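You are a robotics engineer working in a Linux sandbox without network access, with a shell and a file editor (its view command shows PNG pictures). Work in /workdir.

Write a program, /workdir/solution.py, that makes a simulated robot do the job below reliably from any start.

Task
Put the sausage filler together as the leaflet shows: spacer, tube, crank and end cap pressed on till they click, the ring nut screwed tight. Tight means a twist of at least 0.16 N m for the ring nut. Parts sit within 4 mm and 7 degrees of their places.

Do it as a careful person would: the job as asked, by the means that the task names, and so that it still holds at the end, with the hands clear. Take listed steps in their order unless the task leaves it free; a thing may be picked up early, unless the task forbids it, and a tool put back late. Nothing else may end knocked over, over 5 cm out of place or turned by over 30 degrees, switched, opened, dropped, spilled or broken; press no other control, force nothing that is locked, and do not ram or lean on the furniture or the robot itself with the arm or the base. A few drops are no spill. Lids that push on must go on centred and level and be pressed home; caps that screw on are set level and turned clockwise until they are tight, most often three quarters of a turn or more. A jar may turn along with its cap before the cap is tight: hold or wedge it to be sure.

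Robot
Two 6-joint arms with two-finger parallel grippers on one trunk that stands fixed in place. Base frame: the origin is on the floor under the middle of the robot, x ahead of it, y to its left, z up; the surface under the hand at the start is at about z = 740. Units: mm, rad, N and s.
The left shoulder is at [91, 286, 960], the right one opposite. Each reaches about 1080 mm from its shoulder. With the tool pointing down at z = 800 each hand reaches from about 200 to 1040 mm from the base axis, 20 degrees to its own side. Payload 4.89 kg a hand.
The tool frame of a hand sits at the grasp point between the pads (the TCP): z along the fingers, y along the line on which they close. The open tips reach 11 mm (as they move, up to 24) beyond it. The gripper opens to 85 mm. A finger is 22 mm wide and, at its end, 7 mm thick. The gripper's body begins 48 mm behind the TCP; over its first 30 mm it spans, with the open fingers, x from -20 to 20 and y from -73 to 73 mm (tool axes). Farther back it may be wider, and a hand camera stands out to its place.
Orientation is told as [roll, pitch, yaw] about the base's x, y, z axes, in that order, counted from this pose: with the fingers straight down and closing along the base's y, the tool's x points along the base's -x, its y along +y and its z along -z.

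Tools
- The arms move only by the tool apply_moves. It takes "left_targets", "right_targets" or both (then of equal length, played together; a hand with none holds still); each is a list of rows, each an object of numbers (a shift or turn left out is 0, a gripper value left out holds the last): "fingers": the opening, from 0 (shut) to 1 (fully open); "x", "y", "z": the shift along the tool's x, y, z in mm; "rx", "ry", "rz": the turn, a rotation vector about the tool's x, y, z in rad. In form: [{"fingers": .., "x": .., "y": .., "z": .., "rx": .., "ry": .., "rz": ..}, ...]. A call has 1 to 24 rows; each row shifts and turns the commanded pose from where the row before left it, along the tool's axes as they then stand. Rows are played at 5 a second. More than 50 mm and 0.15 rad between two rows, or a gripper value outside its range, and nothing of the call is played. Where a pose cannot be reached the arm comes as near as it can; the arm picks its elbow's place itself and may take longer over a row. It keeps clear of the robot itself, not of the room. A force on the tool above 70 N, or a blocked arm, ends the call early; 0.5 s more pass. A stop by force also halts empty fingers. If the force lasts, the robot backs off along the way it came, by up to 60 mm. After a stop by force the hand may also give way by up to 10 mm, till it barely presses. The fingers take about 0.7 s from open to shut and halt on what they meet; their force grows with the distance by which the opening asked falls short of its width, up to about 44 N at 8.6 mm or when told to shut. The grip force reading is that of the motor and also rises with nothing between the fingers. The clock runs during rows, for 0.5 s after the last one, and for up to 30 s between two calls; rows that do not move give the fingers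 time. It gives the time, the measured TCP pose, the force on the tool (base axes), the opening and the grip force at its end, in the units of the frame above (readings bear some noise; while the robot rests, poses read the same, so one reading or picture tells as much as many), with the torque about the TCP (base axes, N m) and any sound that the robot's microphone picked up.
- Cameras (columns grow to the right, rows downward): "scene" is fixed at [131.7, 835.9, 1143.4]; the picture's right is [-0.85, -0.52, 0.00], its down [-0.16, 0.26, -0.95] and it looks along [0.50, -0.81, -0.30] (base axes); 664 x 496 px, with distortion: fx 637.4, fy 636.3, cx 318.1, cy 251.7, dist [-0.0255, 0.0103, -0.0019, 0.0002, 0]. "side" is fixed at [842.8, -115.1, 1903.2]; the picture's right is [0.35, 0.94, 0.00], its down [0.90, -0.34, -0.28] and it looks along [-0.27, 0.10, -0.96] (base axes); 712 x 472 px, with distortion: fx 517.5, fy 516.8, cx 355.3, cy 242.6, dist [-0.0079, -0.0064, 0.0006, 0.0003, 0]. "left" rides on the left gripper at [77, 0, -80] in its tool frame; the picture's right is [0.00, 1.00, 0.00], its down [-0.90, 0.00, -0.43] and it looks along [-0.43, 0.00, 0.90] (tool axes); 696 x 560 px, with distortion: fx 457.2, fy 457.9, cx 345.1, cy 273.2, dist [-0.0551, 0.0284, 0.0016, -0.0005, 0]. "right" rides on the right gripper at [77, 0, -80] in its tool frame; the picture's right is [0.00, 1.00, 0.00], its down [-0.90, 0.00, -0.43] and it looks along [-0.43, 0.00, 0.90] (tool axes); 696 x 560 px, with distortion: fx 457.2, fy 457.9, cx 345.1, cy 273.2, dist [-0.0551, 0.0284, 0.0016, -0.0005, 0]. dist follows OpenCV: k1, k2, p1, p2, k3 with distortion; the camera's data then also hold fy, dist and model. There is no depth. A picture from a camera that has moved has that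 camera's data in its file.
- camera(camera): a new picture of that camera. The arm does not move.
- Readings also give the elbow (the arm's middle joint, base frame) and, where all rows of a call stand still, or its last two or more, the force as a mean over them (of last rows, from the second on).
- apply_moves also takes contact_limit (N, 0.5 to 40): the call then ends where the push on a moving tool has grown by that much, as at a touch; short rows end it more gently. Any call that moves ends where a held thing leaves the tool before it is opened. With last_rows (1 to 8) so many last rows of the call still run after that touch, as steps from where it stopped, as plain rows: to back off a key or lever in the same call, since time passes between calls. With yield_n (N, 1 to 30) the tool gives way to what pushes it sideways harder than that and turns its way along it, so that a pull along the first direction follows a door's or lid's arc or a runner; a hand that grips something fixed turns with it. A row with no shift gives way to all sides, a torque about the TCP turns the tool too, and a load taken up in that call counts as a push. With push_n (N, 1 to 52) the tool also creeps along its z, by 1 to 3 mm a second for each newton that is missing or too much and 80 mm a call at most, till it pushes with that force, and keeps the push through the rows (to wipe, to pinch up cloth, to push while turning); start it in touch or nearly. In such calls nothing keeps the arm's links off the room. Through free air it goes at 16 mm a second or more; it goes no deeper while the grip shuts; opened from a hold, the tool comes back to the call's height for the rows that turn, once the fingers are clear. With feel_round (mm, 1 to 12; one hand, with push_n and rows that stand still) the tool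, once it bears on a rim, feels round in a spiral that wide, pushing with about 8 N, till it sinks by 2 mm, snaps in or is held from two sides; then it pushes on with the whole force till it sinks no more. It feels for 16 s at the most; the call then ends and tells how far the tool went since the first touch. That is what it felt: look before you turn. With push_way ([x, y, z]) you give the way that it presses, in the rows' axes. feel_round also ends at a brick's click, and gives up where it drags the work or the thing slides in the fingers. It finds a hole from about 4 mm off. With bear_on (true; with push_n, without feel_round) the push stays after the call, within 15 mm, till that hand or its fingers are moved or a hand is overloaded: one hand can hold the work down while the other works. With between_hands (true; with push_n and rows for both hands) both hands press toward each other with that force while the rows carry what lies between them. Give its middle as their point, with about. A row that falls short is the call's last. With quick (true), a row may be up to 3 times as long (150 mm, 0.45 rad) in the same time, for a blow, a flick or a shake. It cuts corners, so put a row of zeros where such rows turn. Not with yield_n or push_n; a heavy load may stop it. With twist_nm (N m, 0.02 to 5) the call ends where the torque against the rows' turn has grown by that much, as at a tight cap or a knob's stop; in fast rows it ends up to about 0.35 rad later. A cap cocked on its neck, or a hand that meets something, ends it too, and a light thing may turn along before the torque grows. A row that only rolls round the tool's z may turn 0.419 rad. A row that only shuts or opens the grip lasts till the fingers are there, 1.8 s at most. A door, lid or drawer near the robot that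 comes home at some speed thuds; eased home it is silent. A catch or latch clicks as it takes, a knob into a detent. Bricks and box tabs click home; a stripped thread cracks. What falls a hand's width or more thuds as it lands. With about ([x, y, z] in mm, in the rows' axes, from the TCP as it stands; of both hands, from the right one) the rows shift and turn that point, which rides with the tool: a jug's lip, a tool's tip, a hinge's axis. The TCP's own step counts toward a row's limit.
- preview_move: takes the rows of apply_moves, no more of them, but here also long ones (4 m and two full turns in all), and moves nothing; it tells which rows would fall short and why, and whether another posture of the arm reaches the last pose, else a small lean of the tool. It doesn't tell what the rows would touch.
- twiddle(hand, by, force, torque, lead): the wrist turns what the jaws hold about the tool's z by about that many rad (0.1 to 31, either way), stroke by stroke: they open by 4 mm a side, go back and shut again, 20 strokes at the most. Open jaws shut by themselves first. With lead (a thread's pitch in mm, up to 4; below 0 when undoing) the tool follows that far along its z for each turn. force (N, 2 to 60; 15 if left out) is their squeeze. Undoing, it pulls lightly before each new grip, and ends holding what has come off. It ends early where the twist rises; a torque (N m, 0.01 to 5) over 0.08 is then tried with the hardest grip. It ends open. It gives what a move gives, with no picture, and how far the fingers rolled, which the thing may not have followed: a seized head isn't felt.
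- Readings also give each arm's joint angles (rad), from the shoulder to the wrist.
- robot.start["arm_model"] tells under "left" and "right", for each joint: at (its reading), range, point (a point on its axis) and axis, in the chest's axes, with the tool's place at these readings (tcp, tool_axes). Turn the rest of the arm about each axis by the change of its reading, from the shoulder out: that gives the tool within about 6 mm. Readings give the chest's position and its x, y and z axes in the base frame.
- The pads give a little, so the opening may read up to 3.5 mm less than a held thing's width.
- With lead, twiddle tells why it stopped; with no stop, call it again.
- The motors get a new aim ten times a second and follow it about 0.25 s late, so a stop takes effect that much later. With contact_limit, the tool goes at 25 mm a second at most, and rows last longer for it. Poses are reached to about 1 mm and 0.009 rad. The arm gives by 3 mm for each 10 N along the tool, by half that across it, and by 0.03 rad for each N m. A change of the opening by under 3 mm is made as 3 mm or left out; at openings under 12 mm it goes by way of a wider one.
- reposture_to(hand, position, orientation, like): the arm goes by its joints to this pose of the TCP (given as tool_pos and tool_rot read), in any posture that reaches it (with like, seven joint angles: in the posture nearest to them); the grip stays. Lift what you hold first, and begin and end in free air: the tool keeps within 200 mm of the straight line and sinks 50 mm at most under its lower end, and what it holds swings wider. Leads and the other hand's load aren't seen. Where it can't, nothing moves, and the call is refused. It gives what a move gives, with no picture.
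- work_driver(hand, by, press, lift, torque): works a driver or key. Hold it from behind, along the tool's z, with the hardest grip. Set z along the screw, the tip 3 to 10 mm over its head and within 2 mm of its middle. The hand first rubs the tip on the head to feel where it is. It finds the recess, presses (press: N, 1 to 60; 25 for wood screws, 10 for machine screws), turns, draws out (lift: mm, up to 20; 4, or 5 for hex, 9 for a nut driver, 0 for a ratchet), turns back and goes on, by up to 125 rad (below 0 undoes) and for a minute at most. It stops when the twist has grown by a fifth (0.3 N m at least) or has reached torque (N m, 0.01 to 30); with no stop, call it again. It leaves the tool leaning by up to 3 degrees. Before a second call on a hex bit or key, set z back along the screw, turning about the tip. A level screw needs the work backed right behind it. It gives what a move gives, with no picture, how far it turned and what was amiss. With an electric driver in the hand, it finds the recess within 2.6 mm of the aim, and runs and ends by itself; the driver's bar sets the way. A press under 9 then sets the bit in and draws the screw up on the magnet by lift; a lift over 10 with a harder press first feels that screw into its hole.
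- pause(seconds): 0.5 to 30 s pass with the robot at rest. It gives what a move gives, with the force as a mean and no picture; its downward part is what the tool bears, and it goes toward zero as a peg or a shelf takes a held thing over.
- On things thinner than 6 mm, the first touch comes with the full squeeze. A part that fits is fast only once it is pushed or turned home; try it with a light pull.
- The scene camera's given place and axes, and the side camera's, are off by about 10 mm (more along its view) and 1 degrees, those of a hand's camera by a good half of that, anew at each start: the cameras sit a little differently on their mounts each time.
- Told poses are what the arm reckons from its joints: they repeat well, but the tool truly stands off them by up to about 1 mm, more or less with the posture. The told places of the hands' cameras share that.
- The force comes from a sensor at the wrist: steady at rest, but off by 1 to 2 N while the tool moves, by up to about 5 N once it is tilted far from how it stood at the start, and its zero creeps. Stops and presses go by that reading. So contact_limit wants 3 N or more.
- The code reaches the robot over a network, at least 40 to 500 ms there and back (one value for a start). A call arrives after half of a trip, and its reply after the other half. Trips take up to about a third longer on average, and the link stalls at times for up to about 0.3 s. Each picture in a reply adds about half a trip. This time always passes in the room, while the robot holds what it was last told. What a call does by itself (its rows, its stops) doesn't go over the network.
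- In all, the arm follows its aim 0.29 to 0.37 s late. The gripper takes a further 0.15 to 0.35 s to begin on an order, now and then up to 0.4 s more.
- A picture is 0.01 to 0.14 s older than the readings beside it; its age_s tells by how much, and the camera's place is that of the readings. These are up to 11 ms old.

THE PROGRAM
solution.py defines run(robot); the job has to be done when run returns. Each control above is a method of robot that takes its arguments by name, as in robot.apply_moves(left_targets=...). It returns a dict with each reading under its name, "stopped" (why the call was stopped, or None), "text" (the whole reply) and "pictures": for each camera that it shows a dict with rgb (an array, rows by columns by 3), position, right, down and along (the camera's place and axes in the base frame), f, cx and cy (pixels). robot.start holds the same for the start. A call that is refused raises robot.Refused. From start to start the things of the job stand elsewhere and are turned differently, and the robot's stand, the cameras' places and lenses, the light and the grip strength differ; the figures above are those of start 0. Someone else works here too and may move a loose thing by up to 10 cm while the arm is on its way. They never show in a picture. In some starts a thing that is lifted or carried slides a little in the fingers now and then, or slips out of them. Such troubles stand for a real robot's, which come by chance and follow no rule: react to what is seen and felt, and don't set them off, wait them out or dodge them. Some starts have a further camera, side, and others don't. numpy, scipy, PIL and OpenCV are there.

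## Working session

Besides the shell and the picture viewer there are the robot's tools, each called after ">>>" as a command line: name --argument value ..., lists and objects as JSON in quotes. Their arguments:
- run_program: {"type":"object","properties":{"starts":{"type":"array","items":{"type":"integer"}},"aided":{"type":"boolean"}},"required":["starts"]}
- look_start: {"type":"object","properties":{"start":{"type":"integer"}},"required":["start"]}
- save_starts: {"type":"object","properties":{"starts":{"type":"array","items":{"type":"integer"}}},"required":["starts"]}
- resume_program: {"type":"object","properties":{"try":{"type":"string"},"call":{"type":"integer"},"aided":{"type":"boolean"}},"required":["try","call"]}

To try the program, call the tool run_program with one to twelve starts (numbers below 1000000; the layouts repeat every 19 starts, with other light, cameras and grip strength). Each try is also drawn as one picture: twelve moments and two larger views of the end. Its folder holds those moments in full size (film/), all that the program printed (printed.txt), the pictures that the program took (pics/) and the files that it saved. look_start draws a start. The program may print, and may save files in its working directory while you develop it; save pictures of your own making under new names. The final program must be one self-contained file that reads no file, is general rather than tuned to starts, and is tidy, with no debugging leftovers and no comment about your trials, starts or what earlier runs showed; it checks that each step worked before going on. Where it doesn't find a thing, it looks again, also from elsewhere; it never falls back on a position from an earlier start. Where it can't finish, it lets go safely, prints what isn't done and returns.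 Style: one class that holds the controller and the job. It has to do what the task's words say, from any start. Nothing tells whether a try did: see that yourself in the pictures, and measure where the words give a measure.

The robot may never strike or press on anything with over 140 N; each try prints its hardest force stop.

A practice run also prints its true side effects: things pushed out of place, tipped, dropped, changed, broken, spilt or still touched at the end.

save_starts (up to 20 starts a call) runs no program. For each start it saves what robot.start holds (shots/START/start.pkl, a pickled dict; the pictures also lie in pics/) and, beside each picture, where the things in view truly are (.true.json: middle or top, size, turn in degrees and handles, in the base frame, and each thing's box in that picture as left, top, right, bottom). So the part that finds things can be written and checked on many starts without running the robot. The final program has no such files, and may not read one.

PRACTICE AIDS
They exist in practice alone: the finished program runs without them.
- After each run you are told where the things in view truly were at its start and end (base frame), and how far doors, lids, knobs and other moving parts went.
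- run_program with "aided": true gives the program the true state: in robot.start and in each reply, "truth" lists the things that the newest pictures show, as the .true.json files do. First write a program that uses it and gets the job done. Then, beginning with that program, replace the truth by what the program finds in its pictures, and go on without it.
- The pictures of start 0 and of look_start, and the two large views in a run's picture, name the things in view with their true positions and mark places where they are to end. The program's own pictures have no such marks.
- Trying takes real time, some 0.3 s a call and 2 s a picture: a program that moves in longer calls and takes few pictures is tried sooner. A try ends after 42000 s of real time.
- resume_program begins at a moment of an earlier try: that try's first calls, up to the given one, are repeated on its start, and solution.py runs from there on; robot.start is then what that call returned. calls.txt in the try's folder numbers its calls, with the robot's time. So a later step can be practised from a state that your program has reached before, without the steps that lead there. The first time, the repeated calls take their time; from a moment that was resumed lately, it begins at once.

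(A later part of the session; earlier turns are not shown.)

```bash
cd /workdir && ls && wc -l job.py && cat solution.py
```

```text
__pycache__
brief.py
build.sh
dev.py
devjob.py
devtools.py
dims.py
ed.py
exp_chaos.py
exp_drop.py
fits.py
job.py
kin.py
lib0.py
meas.py
pics
py
runs
shapes0.py
shots
solution.py
src
start0
tmp
topview.py
vis.py
1623 job.py
import sys; sys.path.insert(0,'/workdir')
from devjob import *
def run(robot): Dev(robot).run()
```

```bash
cd /workdir && sed -n 1,520p job.py
```

```text
"""Puts the sausage filler together, step by step as its leaflet shows.

Every part has a small solid model. The hand cameras find the parts by matching the models' edges, and the same
models keep the hands clear of what lies about. Lengths are in mm, and angles in degrees unless they are the robot's.
"""
import collections
import functools
import itertools
from types import SimpleNamespace as Data

import cv2
import numpy as np
from scipy.optimize import least_squares
from scipy.spatial import cKDTree
from scipy.spatial.transform import Rotation

EX, EY, EZ = np.eye(3)
SAME = np.eye(4)
TABLE = 740


# ---------------------------------------------------------------- poses (4 x 4)

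def length(v):
    return np.linalg.norm(v, axis=-1)


def unit(v):
    return np.asarray(v, float) / (length(v)[..., None] + 1e-12)


def pose(place=(0, 0, 0), axes=np.eye(3)):
    T = np.eye(4)
    T[:3, :3], T[:3, 3] = axes, place
    return T


def shift(x=0, y=0, z=0):
    return pose((x, y, z))


def turn(axis, degrees):
    return pose(axes=cv2.Rodrigues(np.radians(degrees) * unit(axis))[0])


def twist(v):
    """The pose for a shift and a rotation vector."""
    return pose(v[:3], cv2.Rodrigues(np.array(v[3:], float))[0])


def untwist(T):
    return np.r_[T[:3, 3], Rotation.from_matrix(T[:3, :3]).as_rotvec()]


def inv(T):
    return pose(-T[:3, :3].T @ T[:3, 3], T[:3, :3].T)


def moved(T, points):
    return np.asarray(points, float) @ T[:3, :3].T + T[:3, 3]


def frame(z, y, place=(0, 0, 0)):
    """The pose with this z axis and with its y axis as near as can be to y."""
    z = unit(z)
    x = unit(np.cross(y, z))
    return pose(place, np.c_[x, np.cross(z, x), z])


def angle(a, b):
    return np.degrees(np.arccos(np.clip(unit(a) @ unit(b), -1, 1)))


def heading(v):
    return np.degrees(np.arctan2(v[1], v[0]))


def along_path(start, waypoints, stride=45.0, swing=0.14):
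    """The poses on straight lines from start through the waypoints, at most a stride and a swing (rad) apart."""
    poses = []
    for end in waypoints:
        step = untwist(inv(start) @ end)
        count = int(max(length(step[:3]) / stride, length(step[3:]) / swing)) + 1
        poses += [start @ twist(step * (i + 1) / count) for i in range(count)]
        start = end
    return poses


# ---------------------------------------------------------------- solids

def changed(data, **news):
    return Data(**{**vars(data), **news})


def lathe(section, at=SAME, soft=()):
    """A turned solid round the z of `at`; the soft corners of its (r, z) section show no edge."""
    a = np.array(section, float)
    b = np.roll(a, -1, 0)
    normals = unit((b - a)[:, ::-1] * (1, -1))
    normals *= np.sign(np.sum(a[:, 0] * b[:, 1] - a[:, 1] * b[:, 0]))
    return Data(kind="lathe", a=a, b=b, normals=normals, at=at, back=inv(at), soft=soft)


def block(x, y, z, at=SAME):
    lo, hi = np.sort(np.array([x, y, z], float)).T
    return Data(kind="block", lo=lo, hi=hi, at=at, back=inv(at))


def ring(radius, at):
    """A circle that shows as an edge and fills no room."""
    return Data(kind="ring", radius=radius, at=at, back=inv(at))


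def circle_samples(r, z, step):
    count = max(12, int(2 * np.pi * r / step))
    t = np.arange(count) * 2 * np.pi / count
    return np.c_[r * np.cos(t), r * np.sin(t), z + 0 * t], np.c_[-np.sin(t), np.cos(t), 0 * t]


def line_samples(p, q, step):
    count = int(length(q - p) / step + 0.5)
    return p + (np.arange(count)[:, None] + 0.5) / max(count, 1) * (q - p), np.tile(unit(q - p), (count, 1))


def solid_edges(solid, eye, step):
    """Points and tangents on the edges and outlines of a solid, for an eye at this place."""
    eye = moved(solid.back, eye)
    runs = []
    if solid.kind == "ring":
        runs.append(circle_samples(solid.radius, 0, step))
    elif solid.kind == "lathe":
        far, bearing = np.hypot(*eye[:2]), np.arctan2(eye[1], eye[0])
        for i, ((r, z), (r2, z2), (nr, nz)) in enumerate(zip(solid.a, solid.b, solid.normals)):
            if r > 0:
                points, tangents = circle_samples(r, z, step)
                if i in solid.soft:
                    facing = solid.normals[[i - 1, i]] @ [points[:, :2] @ eye[:2] / r - r, eye[2] - points[:, 2]]
                    edge = facing[0] * facing[1] < 0
                    points, tangents = points[edge], tangents[edge]
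                runs.append((points, tangents))
            if nr > 0.05:
                cosine = (r * nr - nz * (eye[2] - z)) / (nr * max(far, 1e-6))
                for side in (-1, 1) if abs(cosine) < 1 else ():
                    t = bearing + side * np.arccos(cosine)
                    out = np.array([np.cos(t), np.sin(t), 0])
                    runs.append(line_samples(r * out + z * EZ, r2 * out + z2 * EZ, step))
    else:
        for axis, high in itertools.product(range(3), ((0, 0), (0, 1), (1, 0), (1, 1))):
            p, q = (np.where(np.insert(high, axis, end), solid.hi, solid.lo) for end in (0, 1))
            runs.append(line_samples(p, q, step))
    points, tangents = (np.vstack(run) for run in zip(*runs))
    return moved(solid.at, points), tangents @ solid.at[:3, :3].T


def hidden_by(solid, points, eye):
    """Which of the points the solid hides from the eye."""
    if solid.kind == "ring":
        return np.zeros(len(points), bool)
    p = moved(solid.back, points)
    d = moved(solid.back, eye) - p
    far, d = length(d), unit(d) + 1e-12
    if solid.kind == "block":
        t = np.sort([(solid.lo + 0.02 - p) / d, (solid.hi - 0.02 - p) / d], 0)
        return np.minimum(t[1].min(1), far) > np.maximum(t[0].max(1), 0.3)
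    nr, nz = solid.normals.T
    offset = np.sum(solid.normals * solid.a, 1) - nz * p[:, 2:]
    slope = -nz * d[:, 2:]
    a = nr ** 2 * np.sum(d[:, :2] ** 2, 1)[:, None] - slope ** 2 + 1e-14
    b = nr ** 2 * np.sum(d[:, :2] * p[:, :2], 1)[:, None] - slope * offset
    c = nr ** 2 * np.sum(p[:, :2] ** 2, 1)[:, None] - offset ** 2
    square = np.where(nr == 0, 0, b * b - a * c)
    lo, hi = np.minimum(solid.a, solid.b) - 1e-3, np.maximum(solid.a, solid.b) + 1e-3
    hidden = np.zeros(len(p), bool)
    for sign in (-1, 1):
        t = (-b + sign * np.sqrt(np.abs(square))) / a
        r = np.hypot(p[:, :1] + t * d[:, :1], p[:, 1:2] + t * d[:, 1:2])
        z = p[:, 2:] + t * d[:, 2:]
        hidden |= np.any((square >= 0) & (t > 0.3) & (t < far[:, None]) & (r >= lo[:, 0]) & (r <= hi[:, 0])
                         & (z >= lo[:, 1]) & (z <= hi[:, 1]), 1)
    return hidden


def distance_to(solid, points):
    """How far the points are from a solid; below zero inside it."""
    if solid.kind == "ring":
        return np.full(len(points), np.inf)
    p = moved(solid.back, points)
    if solid.kind == "block":
        out = np.maximum(solid.lo - p, p - solid.hi)
        return length(np.maximum(out, 0)) + np.minimum(out.max(1), 0)
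    p = np.c_[length(p[:, :2]), p[:, 2]][:, None]
    run = solid.b - solid.a
    t = np.clip(np.sum((p - solid.a) * run, 2) / np.sum(run * run, 1), 0, 1)
    crossed = (((solid.a[:, 1] > p[..., 1]) != (solid.b[:, 1] > p[..., 1]))
               & (solid.a[:, 0] + (p[..., 1] - solid.a[:, 1]) * run[:, 0] / (run[:, 1] + 1e-12) > p[..., 0]))
    return length(p - solid.a - t[..., None] * run).min(1) * np.where(crossed.sum(1) % 2, -1, 1)


def shape(solids, hull=()):
    """A thing made of solids. Those of its hull fill room and hide what is behind them, but show no edges."""
    bulk = [*solids, *hull]
    cloud = np.vstack([solid_edges(changed(solid, soft=()), eye, 7.0)[0] for solid in bulk for eye in 1e4 * np.eye(3)])
    cloud = cloud[np.unique(np.round(cloud / 3), axis=0, return_index=True)[1]]
    middle = (cloud.min(0) + cloud.max(0)) / 2
    return Data(solids=solids, bulk=bulk, cloud=cloud, middle=middle, radius=length(cloud - middle).max() + 5)


def joined(items):
    """One shape from several, each at its pose."""
    def placed(solid, T):
        return changed(solid, at=T @ solid.at, back=inv(T @ solid.at))

    return shape([placed(solid, T) for thing, T in items for solid in thing.solids],
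                 [placed(solid, T) for thing, T in items for solid in thing.bulk[len(thing.solids):]])


# ---------------------------------------------------------------- pictures

def make_view(picture, mount, screens):
    """A picture with its camera's pose; screens are the (shape, pose) pairs that stood in its way."""
    axes = np.array([picture[key] for key in ("right", "down", "along")]).T
    told = pose(picture["position"], Rotation.from_matrix(axes).as_matrix())
    rgb = np.asarray(picture["rgb"], np.float32)
    image = cv2.GaussianBlur(rgb * float(150 / max(np.percentile(rgb, 90), 1)), (0, 0), 0.7)
    return Data(told=told, eye=told @ mount, image=image, screens=screens, maps=None, levels=None,
                f=np.array([picture["f"], picture["fy"]]), dist=np.array(picture["dist"], float),
                centre=np.array([picture["cx"], picture["cy"]]), size=np.array(rgb.shape[1::-1]))


def to_pixels(view, points):
    """Pixels of points that are given in the camera's frame."""
    z = np.maximum(points[..., 2], 1.0)
    x, y = np.clip(points[..., 0] / z, -1.5, 1.5), np.clip(points[..., 1] / z, -1.5, 1.5)
    k1, k2, p1, p2, _ = view.dist
    r2 = x * x + y * y
    gain = 1 + r2 * (k1 + k2 * r2)
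    return np.stack([x * gain + 2 * p1 * x * y + p2 * (r2 + 2 * x * x),
                     y * gain + 2 * p2 * x * y + p1 * (r2 + 2 * y * y)], -1) * view.f + view.centre


def project(view, points):
    return to_pixels(view, moved(inv(view.eye), points))


def sample(image, pixels):
    pixels = pixels.astype(np.float32)
    return cv2.remap(image, pixels[..., 0], pixels[..., 1], cv2.INTER_LINEAR, borderMode=cv2.BORDER_REPLICATE)


def in_sight(view, points, screens):
    """Which of the points (base frame) lie in the picture and behind no screen."""
    pixels, eye = project(view, points), view.eye[:3, 3]
    seen = np.all((pixels > 4) & (pixels < view.size - 5), 1)
    rays = unit(points - eye)
    for thing, T in [*view.screens, *screens]:
        near = seen & (length(np.cross(rays, moved(T, thing.middle) - eye)) < thing.radius)
        for solid in thing.bulk if near.any() else ():
            seen[near] &= ~hidden_by(solid, moved(inv(T), points[near]), moved(inv(T), eye))
    return seen


def outline(thing, eye, step):
    return [np.vstack(run) for run in zip(*(solid_edges(solid, eye, step) for solid in thing.solids))]


def edges(thing, T, view, screens=(), step=2.0):
    """Edge points and tangents (in the thing's frame) that the view shows of a thing at pose T."""
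    points, tangents = outline(thing, moved(inv(T), view.eye[:3, 3]), step)
    seen = in_sight(view, moved(T, points), [(thing, T), *screens])
    return points[seen], tangents[seen]


def pixel_normals(view, T, points, tangents):
    """Pixels of a thing's edge points, the edges' normals there, and how little each is foreshortened."""
    pixels = project(view, moved(T, points))
    along = project(view, moved(T, points + 0.1 * tangents)) - pixels
    full = 0.1 * view.f[0] / length(moved(T, points) - view.eye[:3, 3])
    return pixels, unit(along)[:, ::-1] * (1, -1), np.minimum(length(along) / full, 1)


def clearness(slope, brightness):
    """From 0 for grain or shading to 1 for a plain edge."""
    level = (slope / (2.5 + 0.025 * brightness)) ** 3
    return level / (1 + level)


def find_edges(view, pixels, normals, reach):
    """For each point the offset (px) along its normal to the likeliest edge, and that edge's clearness."""
    offsets = np.arange(-np.ceil(reach) - 1, np.ceil(reach) + 1.1, 0.5)
    line = pixels[:, None] + offsets[:, None] * normals[:, None]
    side = (normals[:, ::-1] * (1, -1))[:, None]
    profile = sum(sample(view.image, line + k * side) for k in (-1.5, 0, 1.5)) / 3
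    slope = length(profile[:, 2:] - profile[:, :-2])
    before, here, after = slope[:, :-2], slope[:, 1:-1], slope[:, 2:]
    clear = clearness(here, profile[:, 2:-2].mean(2)) * ((here >= before) & (here > after))
    where = offsets[2:-2] + 0.25 * (before - after) / np.minimum(before - 2 * here + after, -1e-6)
    best = np.argmax(clear * here ** 0.3 * np.exp(-0.5 * (offsets[2:-2] / (0.7 * reach)) ** 2), 1)
    rows = np.arange(len(best))
    return np.clip(where[rows, best], -reach - 1, reach + 1), clear[rows, best]


def edge_field(image):
    """For each pixel: how clear an edge runs through it, and the direction (rad) of that edge's normal."""
    gx, gy = (cv2.Sobel(image, cv2.CV_32F, *order, scale=1 / 8) for order in ((1, 0), (0, 1)))
    xx, xy, yy = (cv2.GaussianBlur(np.sum(a * b, 2), (0, 0), 0.8) for a, b in ((gx, gx), (gx, gy), (gy, gy)))
    slope = np.sqrt(np.hypot(xx - yy, 2 * xy))
    clear = clearness(slope, image.mean(2)) * np.minimum(slope / (cv2.blur(slope, (7, 7)) + 0.1), 1.5) / 1.5
    return clear, np.arctan2(2 * xy, xx - yy) / 2


def edge_maps(image):
    """For each of eight directions of the normal: how clear an edge runs through or near each pixel."""
    clear, way = edge_field(image)
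    return np.array([cv2.GaussianBlur(cv2.dilate(clear * np.maximum(np.cos(2 * way - k * np.pi / 4), 0) ** 2,
                                                 np.ones((3, 3))), (0, 0), 1) for k in range(8)], np.float16)


def direction_bins(normals):
    return np.round(np.arctan2(normals[:, 1], normals[:, 0]) * 8 / np.pi).astype(int) % 8


def peaks(scores, count, apart):
    """The (row, column) places of the highest local maxima."""
    scores = np.asarray(scores, np.float32)
    places = np.argwhere(scores >= cv2.dilate(scores, np.ones((2 * apart + 1,) * 2)))
    return places[np.argsort(-scores[tuple(places.T)])[:count]]


def fit(thing, guess, views, pivot, spread, screens=()):
    """The pose near a guess at which a thing's edges suit the views best, and the share of them that is seen there.

    spread tells how far the guess may be off: three shifts along and three turns about the axes of the pivot. The
    thing may also look a little bigger or smaller than its model, so that its size counts for little as a distance.
    """
    sigma = np.r_[spread[:3], np.radians(spread[3:]), min(0.008, 0.25 / thing.radius)]

    def posed(x):
        return pivot @ twist(x[:6] * sigma[:6]) @ inv(pivot) @ guess

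    def swollen(x):
        gain = x[6] * sigma[6]
        return posed(x) @ pose(-gain * thing.middle, (1 + gain) * np.eye(3))

    def slopes(view, x, points):
        pixels = project(view, moved(swollen(x), points))
        return np.stack([project(view, moved(swollen(x + d), points)) - pixels for d in 1e-3 * np.eye(7)], -1) * 1e3

    def first_tries(view):
        points, tangents = edges(thing, guess, view, screens, max(2.0, thing.radius / 25))
        if len(points) < 10:
            return []
        if view.maps is None:
            view.maps = edge_maps(view.image)
        pixels, normals, _ = pixel_normals(view, guess, points, tangents)
        gain = slopes(view, np.zeros(7), points).mean(0)
        du, dv = (np.linspace(-reach, reach, min(int(reach) + 1, 45) | 1) for reach in 3 * length(gain))
        u, v = (np.clip(pixels[:, i, None] + d + 0.5, 0, view.size[i] - 1).astype(int) for i, d in enumerate((du, dv)))
        scores = view.maps[direction_bins(normals)[:, None, None], v[:, :, None], u[:, None, :]].mean(0, float)
        return [np.linalg.pinv(gain) @ (du[j], dv[i]) for i, j in peaks(scores, 2, 2)]

    def refined(x):
        for i, reach in enumerate((8, 6, 4, 3, 2.5, 2, 1.5, 1.5)):
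            if i in (0, 4):
                outlines = [(view, *edges(thing, posed(x), view, screens)) for view in views]
            normal, pull, shares = np.eye(7), -x, []
            for view, points, tangents in (each for each in outlines if len(each[1]) > 10):
                pixels, normals, weights = pixel_normals(view, swollen(x), points, tangents)
                offsets, clear = find_edges(view, pixels, normals, reach)
                J = np.einsum("nk,nkj->nj", normals, slopes(view, x, points))
                trust = weights * clear / (1 + (offsets / (0.6 * reach)) ** 2) * 25 / (100 + weights.sum())
                normal, pull = normal + J.T @ (J * trust[:, None]), pull + J.T @ (trust * offsets)
                shares.append(np.sum(weights * clear * np.exp(-0.5 * (offsets / 1.2) ** 2)) / (weights.sum() + 5))
            x = x + np.linalg.solve(normal, pull)
        return x, shares or [0.0]

    x, shares = max((refined(x) for x in [np.zeros(7), *first_tries(views[-1])]),
                    key=lambda result: np.mean(result[1]) - 0.004 * result[0] @ result[0])
    return Data(pose=posed(x), swollen=swollen(x), share=np.mean(shares), least=min(shares))


def find_mount(thing, guess, views, mount):
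    """Where a camera is, seen from where it is told to be, from its views of a thing that stands on the table.

    Gives that mount, the thing's pose, and how many of the views bear them out.
    """
    level = shift(*guess[:2, 3], TABLE) @ turn(EZ, heading(guess[:, 0]))
    x = np.r_[untwist(mount), np.zeros(6)]

    def misses(x):
        rows = [(to_pixels(view, moved(inv(view.told @ twist(x[:6])) @ level @ twist(x[6:]), points)) - pixels).ravel()
                * weight for view, points, pixels, weight in seen]
        return np.concatenate([*rows, x / (6, 6, 6, 0.015, 0.015, 0.015, 30, 30, 0.7, 0.002, 0.002, 0.2)])

    for spread in (8, 3, 1.5):
        T, seen = level @ twist(x[6:]), []
        for view in views:
            view.eye = view.told @ twist(x[:6])
            found = fit(thing, T, [view], T @ shift(*thing.middle), spread * np.array([1, 1, 1, 0.2, 0.2, 0.3]))
            if found.share > 0.5:
                points = edges(thing, found.pose, view)[0]
                weight = 5 * found.share ** 3 / np.sqrt(len(points))
                seen.append((view, points, project(view, moved(found.swollen, points)), weight))
        x = least_squares(misses, x, x_scale="jac").x
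    return twist(x[:6]), level @ twist(x[6:]), len(seen)


def lettering(thing, T, line, views):
    """How much the brightness flickers along a line of points on a thing."""
    flicker = []
    for view in views:
        seen = in_sight(view, moved(T, line), [(thing, T)])
        green = np.log(sample(view.image, project(view, moved(T, line))[None])[0, :, 1] + 20)
        flicker += list(np.abs(np.diff(green))[seen[1:] & seen[:-1]])
    return np.sum(flicker) / (len(flicker) + 1)


# ---------------------------------------------------------------- searching the table

CELL = 2.5
LAYER = 4
MARGIN = 90    # cells round a chart that only serve the outlines of things near its border


def level_edges(view):
    """A picture of the view's edges, taken as level: vectors at twice their normals' headings; then colour, weight."""
    clear, way = edge_field(view.image)
    x, y = np.meshgrid(*((np.arange(n) - c) / f for n, c, f in zip(view.size, view.centre, view.f)))
    across = np.tensordot(view.eye[:3, :3], [np.cos(way), np.sin(way), -np.cos(way) * x - np.sin(way) * y], 1)
    twice = 2 * np.radians(heading(across))
    image = np.dstack([clear * np.cos(twice), clear * np.sin(twice), np.log(view.image + 8), np.ones_like(way)])
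    return cv2.GaussianBlur(image.astype(np.float32), (0, 0), 1.8).astype(np.float16)


def uncovered(view, things):
    """1 for the pixels that show none of the things, else 0."""
    free = np.pad(np.ones(view.size[::-1] - 2, np.float32), 1)
    for thing, T in things:
        for solid in thing.solids:
            points = moved(inv(view.eye) @ T, solid_edges(changed(solid, soft=()), 1e4 * EZ, 6.0)[0])
            if np.any(points[:, 2] > 20):
                corners = cv2.convexHull(to_pixels(view, points[points[:, 2] > 20]).astype(np.int32))
                cv2.fillConvexPoly(free, corners, 0)
    return cv2.erode(free, np.ones((11, 11)))


def make_chart(views, low, high, known):
    """What the views agree on over a rectangle of the table, known things left out: layer(k) holds it k layers up."""
    for view in views:
        view.levels = level_edges(view) if view.levels is None else view.levels
    images = [view.levels * uncovered(view, [*view.screens, *known])[..., None] for view in views]
    x, y = (np.arange(a - MARGIN * CELL, b + MARGIN * CELL, CELL) for a, b in zip(low, high))
    few = np.stack(np.meshgrid(x[2::5], y[2::5], TABLE, indexing="ij"), -1)[:, :, 0]

    @functools.cache
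    def layer(k):
        total = sum(sample(image, cv2.resize(project(view, few + k * LAYER * EZ), None, fx=5, fy=5))
                    for view, image in zip(views, images))
        return np.moveaxis(total[..., :5] / np.maximum(total[..., 5:], (1.5, 1.5, 0.01, 0.01, 0.01)), 2, 0).astype("f4")

    return Data(layer=layer, low=np.array(low), size=np.array(few.shape[:2]) * 5 - 2 * MARGIN)


def search(chart, thing, rest):
    """The three poses on the chart at which a thing is likeliest to lie on this rest, each with its score."""
    @functools.cache
    def tinted(k):
        return np.clip(np.tensordot(thing.tint[:3], chart.layer(k)[2:], 1) - thing.tint[3], -0.3, 0.3) - 0.3

    eye = moved(inv(rest), (1, 2, 2000))
    points, tangents = outline(thing, eye, max(4.0, thing.radius / 14))
    hidden = np.any([hidden_by(solid, points, eye) for solid in thing.bulk], 0)
    points, tangents = moved(rest, points), tangents @ rest[:3, :3].T
    shown = ~hidden & (np.abs(tangents[:, 2]) < 0.75)
    level = 1 - tangents[shown, 2] ** 2
    total = np.sum(1 - tangents[~hidden, 2] ** 2) + 3
    span = 360 if abs(rest[2, 2]) < 0.99 else thing.period
    best, yaws = np.full(chart.size, -np.inf), np.zeros(chart.size)
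    for yaw in np.arange(-span / 2, span / 2 + 0.1, 360 / thing.radius):
        cells = np.round(moved(turn(EZ, yaw), points[shown]) / (CELL, CELL, LAYER)).astype(int) + (MARGIN, MARGIN, 0)
        twice = 2 * np.radians(yaw + heading(tangents[shown].T))
        scores = np.zeros(chart.size, np.float32)
        for (a, b, k), (cos, sin) in zip(cells.tolist(), (level * [np.cos(twice), np.sin(twice)]).T.tolist()):
            window = np.s_[a:a + chart.size[0], b:b + chart.size[1]]
            scores -= cos * chart.layer(k)[0][window] + sin * chart.layer(k)[1][window]
            if thing.tint:
                scores += 0.5 * tinted(k)[window]
        scores /= total
        best, yaws = np.maximum(best, scores), np.where(scores > best, yaw, yaws)
    return [(shift(*(chart.low + CELL * cell), TABLE) @ turn(EZ, yaws[tuple(cell)]) @ rest, best[tuple(cell)])
            for cell in peaks(best, 3, 3)]
# ---------------------------------------------------------------- the robot's body

SIDES = {"left": 1, "right": -1}
DOWN = frame(-EZ, EY)
CAMERA = frame((-0.43, 0, 0.903), (-1, 0, 0), (77, 0, -80))
GIVE = np.array([0.15, 0.15, 0.3])    # mm per N along the tool's axes


def tip_reach(opening):
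    """How far the fingertips stand out beyond the tool's origin."""
    return np.interp(opening, (0, 25, 45, 60, 72, 85), (24.1, 23.9, 21.7, 19.1, 15.8, 10.7))


def hand_shape(opening):
    half, tip = opening / 2, tip_reach(opening)
    solids = [block((-21, 21), (-39, 39), (-85, -47)), lathe([(0, -270), (41, -270), (41, -84), (0, -84)])]
    for s in (-1, 1):
        solids += [block((-12, 12), (s * (half - 1), s * (half + 8)), (tip - 39, tip + 1)),
                   block((-15, 15), (s * (half + 2), s * (half + 18)), (tip - 50, tip - 8)),
                   block((-20, 20), (s * (0.5 * half + 7), s * (0.45 * half + 55)), (tip - 100, tip - 43))]
    return shape(solids)


def hand_balls(opening):
    """Balls (x, y, z, radius) that fill the hand, in the tool's frame."""
    half, tip = opening / 2, tip_reach(opening)
    balls = [(0, -18, -68, 22), (0, 18, -68, 22), (0, 0, -105, 45), (0, 0, -150, 44), (0, 0, -195, 44),
             (-40, 0, -103, 25), (55, 0, -105, 18), (83, 0, -92, 27)]
    for s in (-1, 1):
        balls += [(x, s * (half + 3.2), tip - z, 3.1) for x in (-8, -2.7, 2.7, 8) for z in (3, 8, 14, 21, 29)]
```

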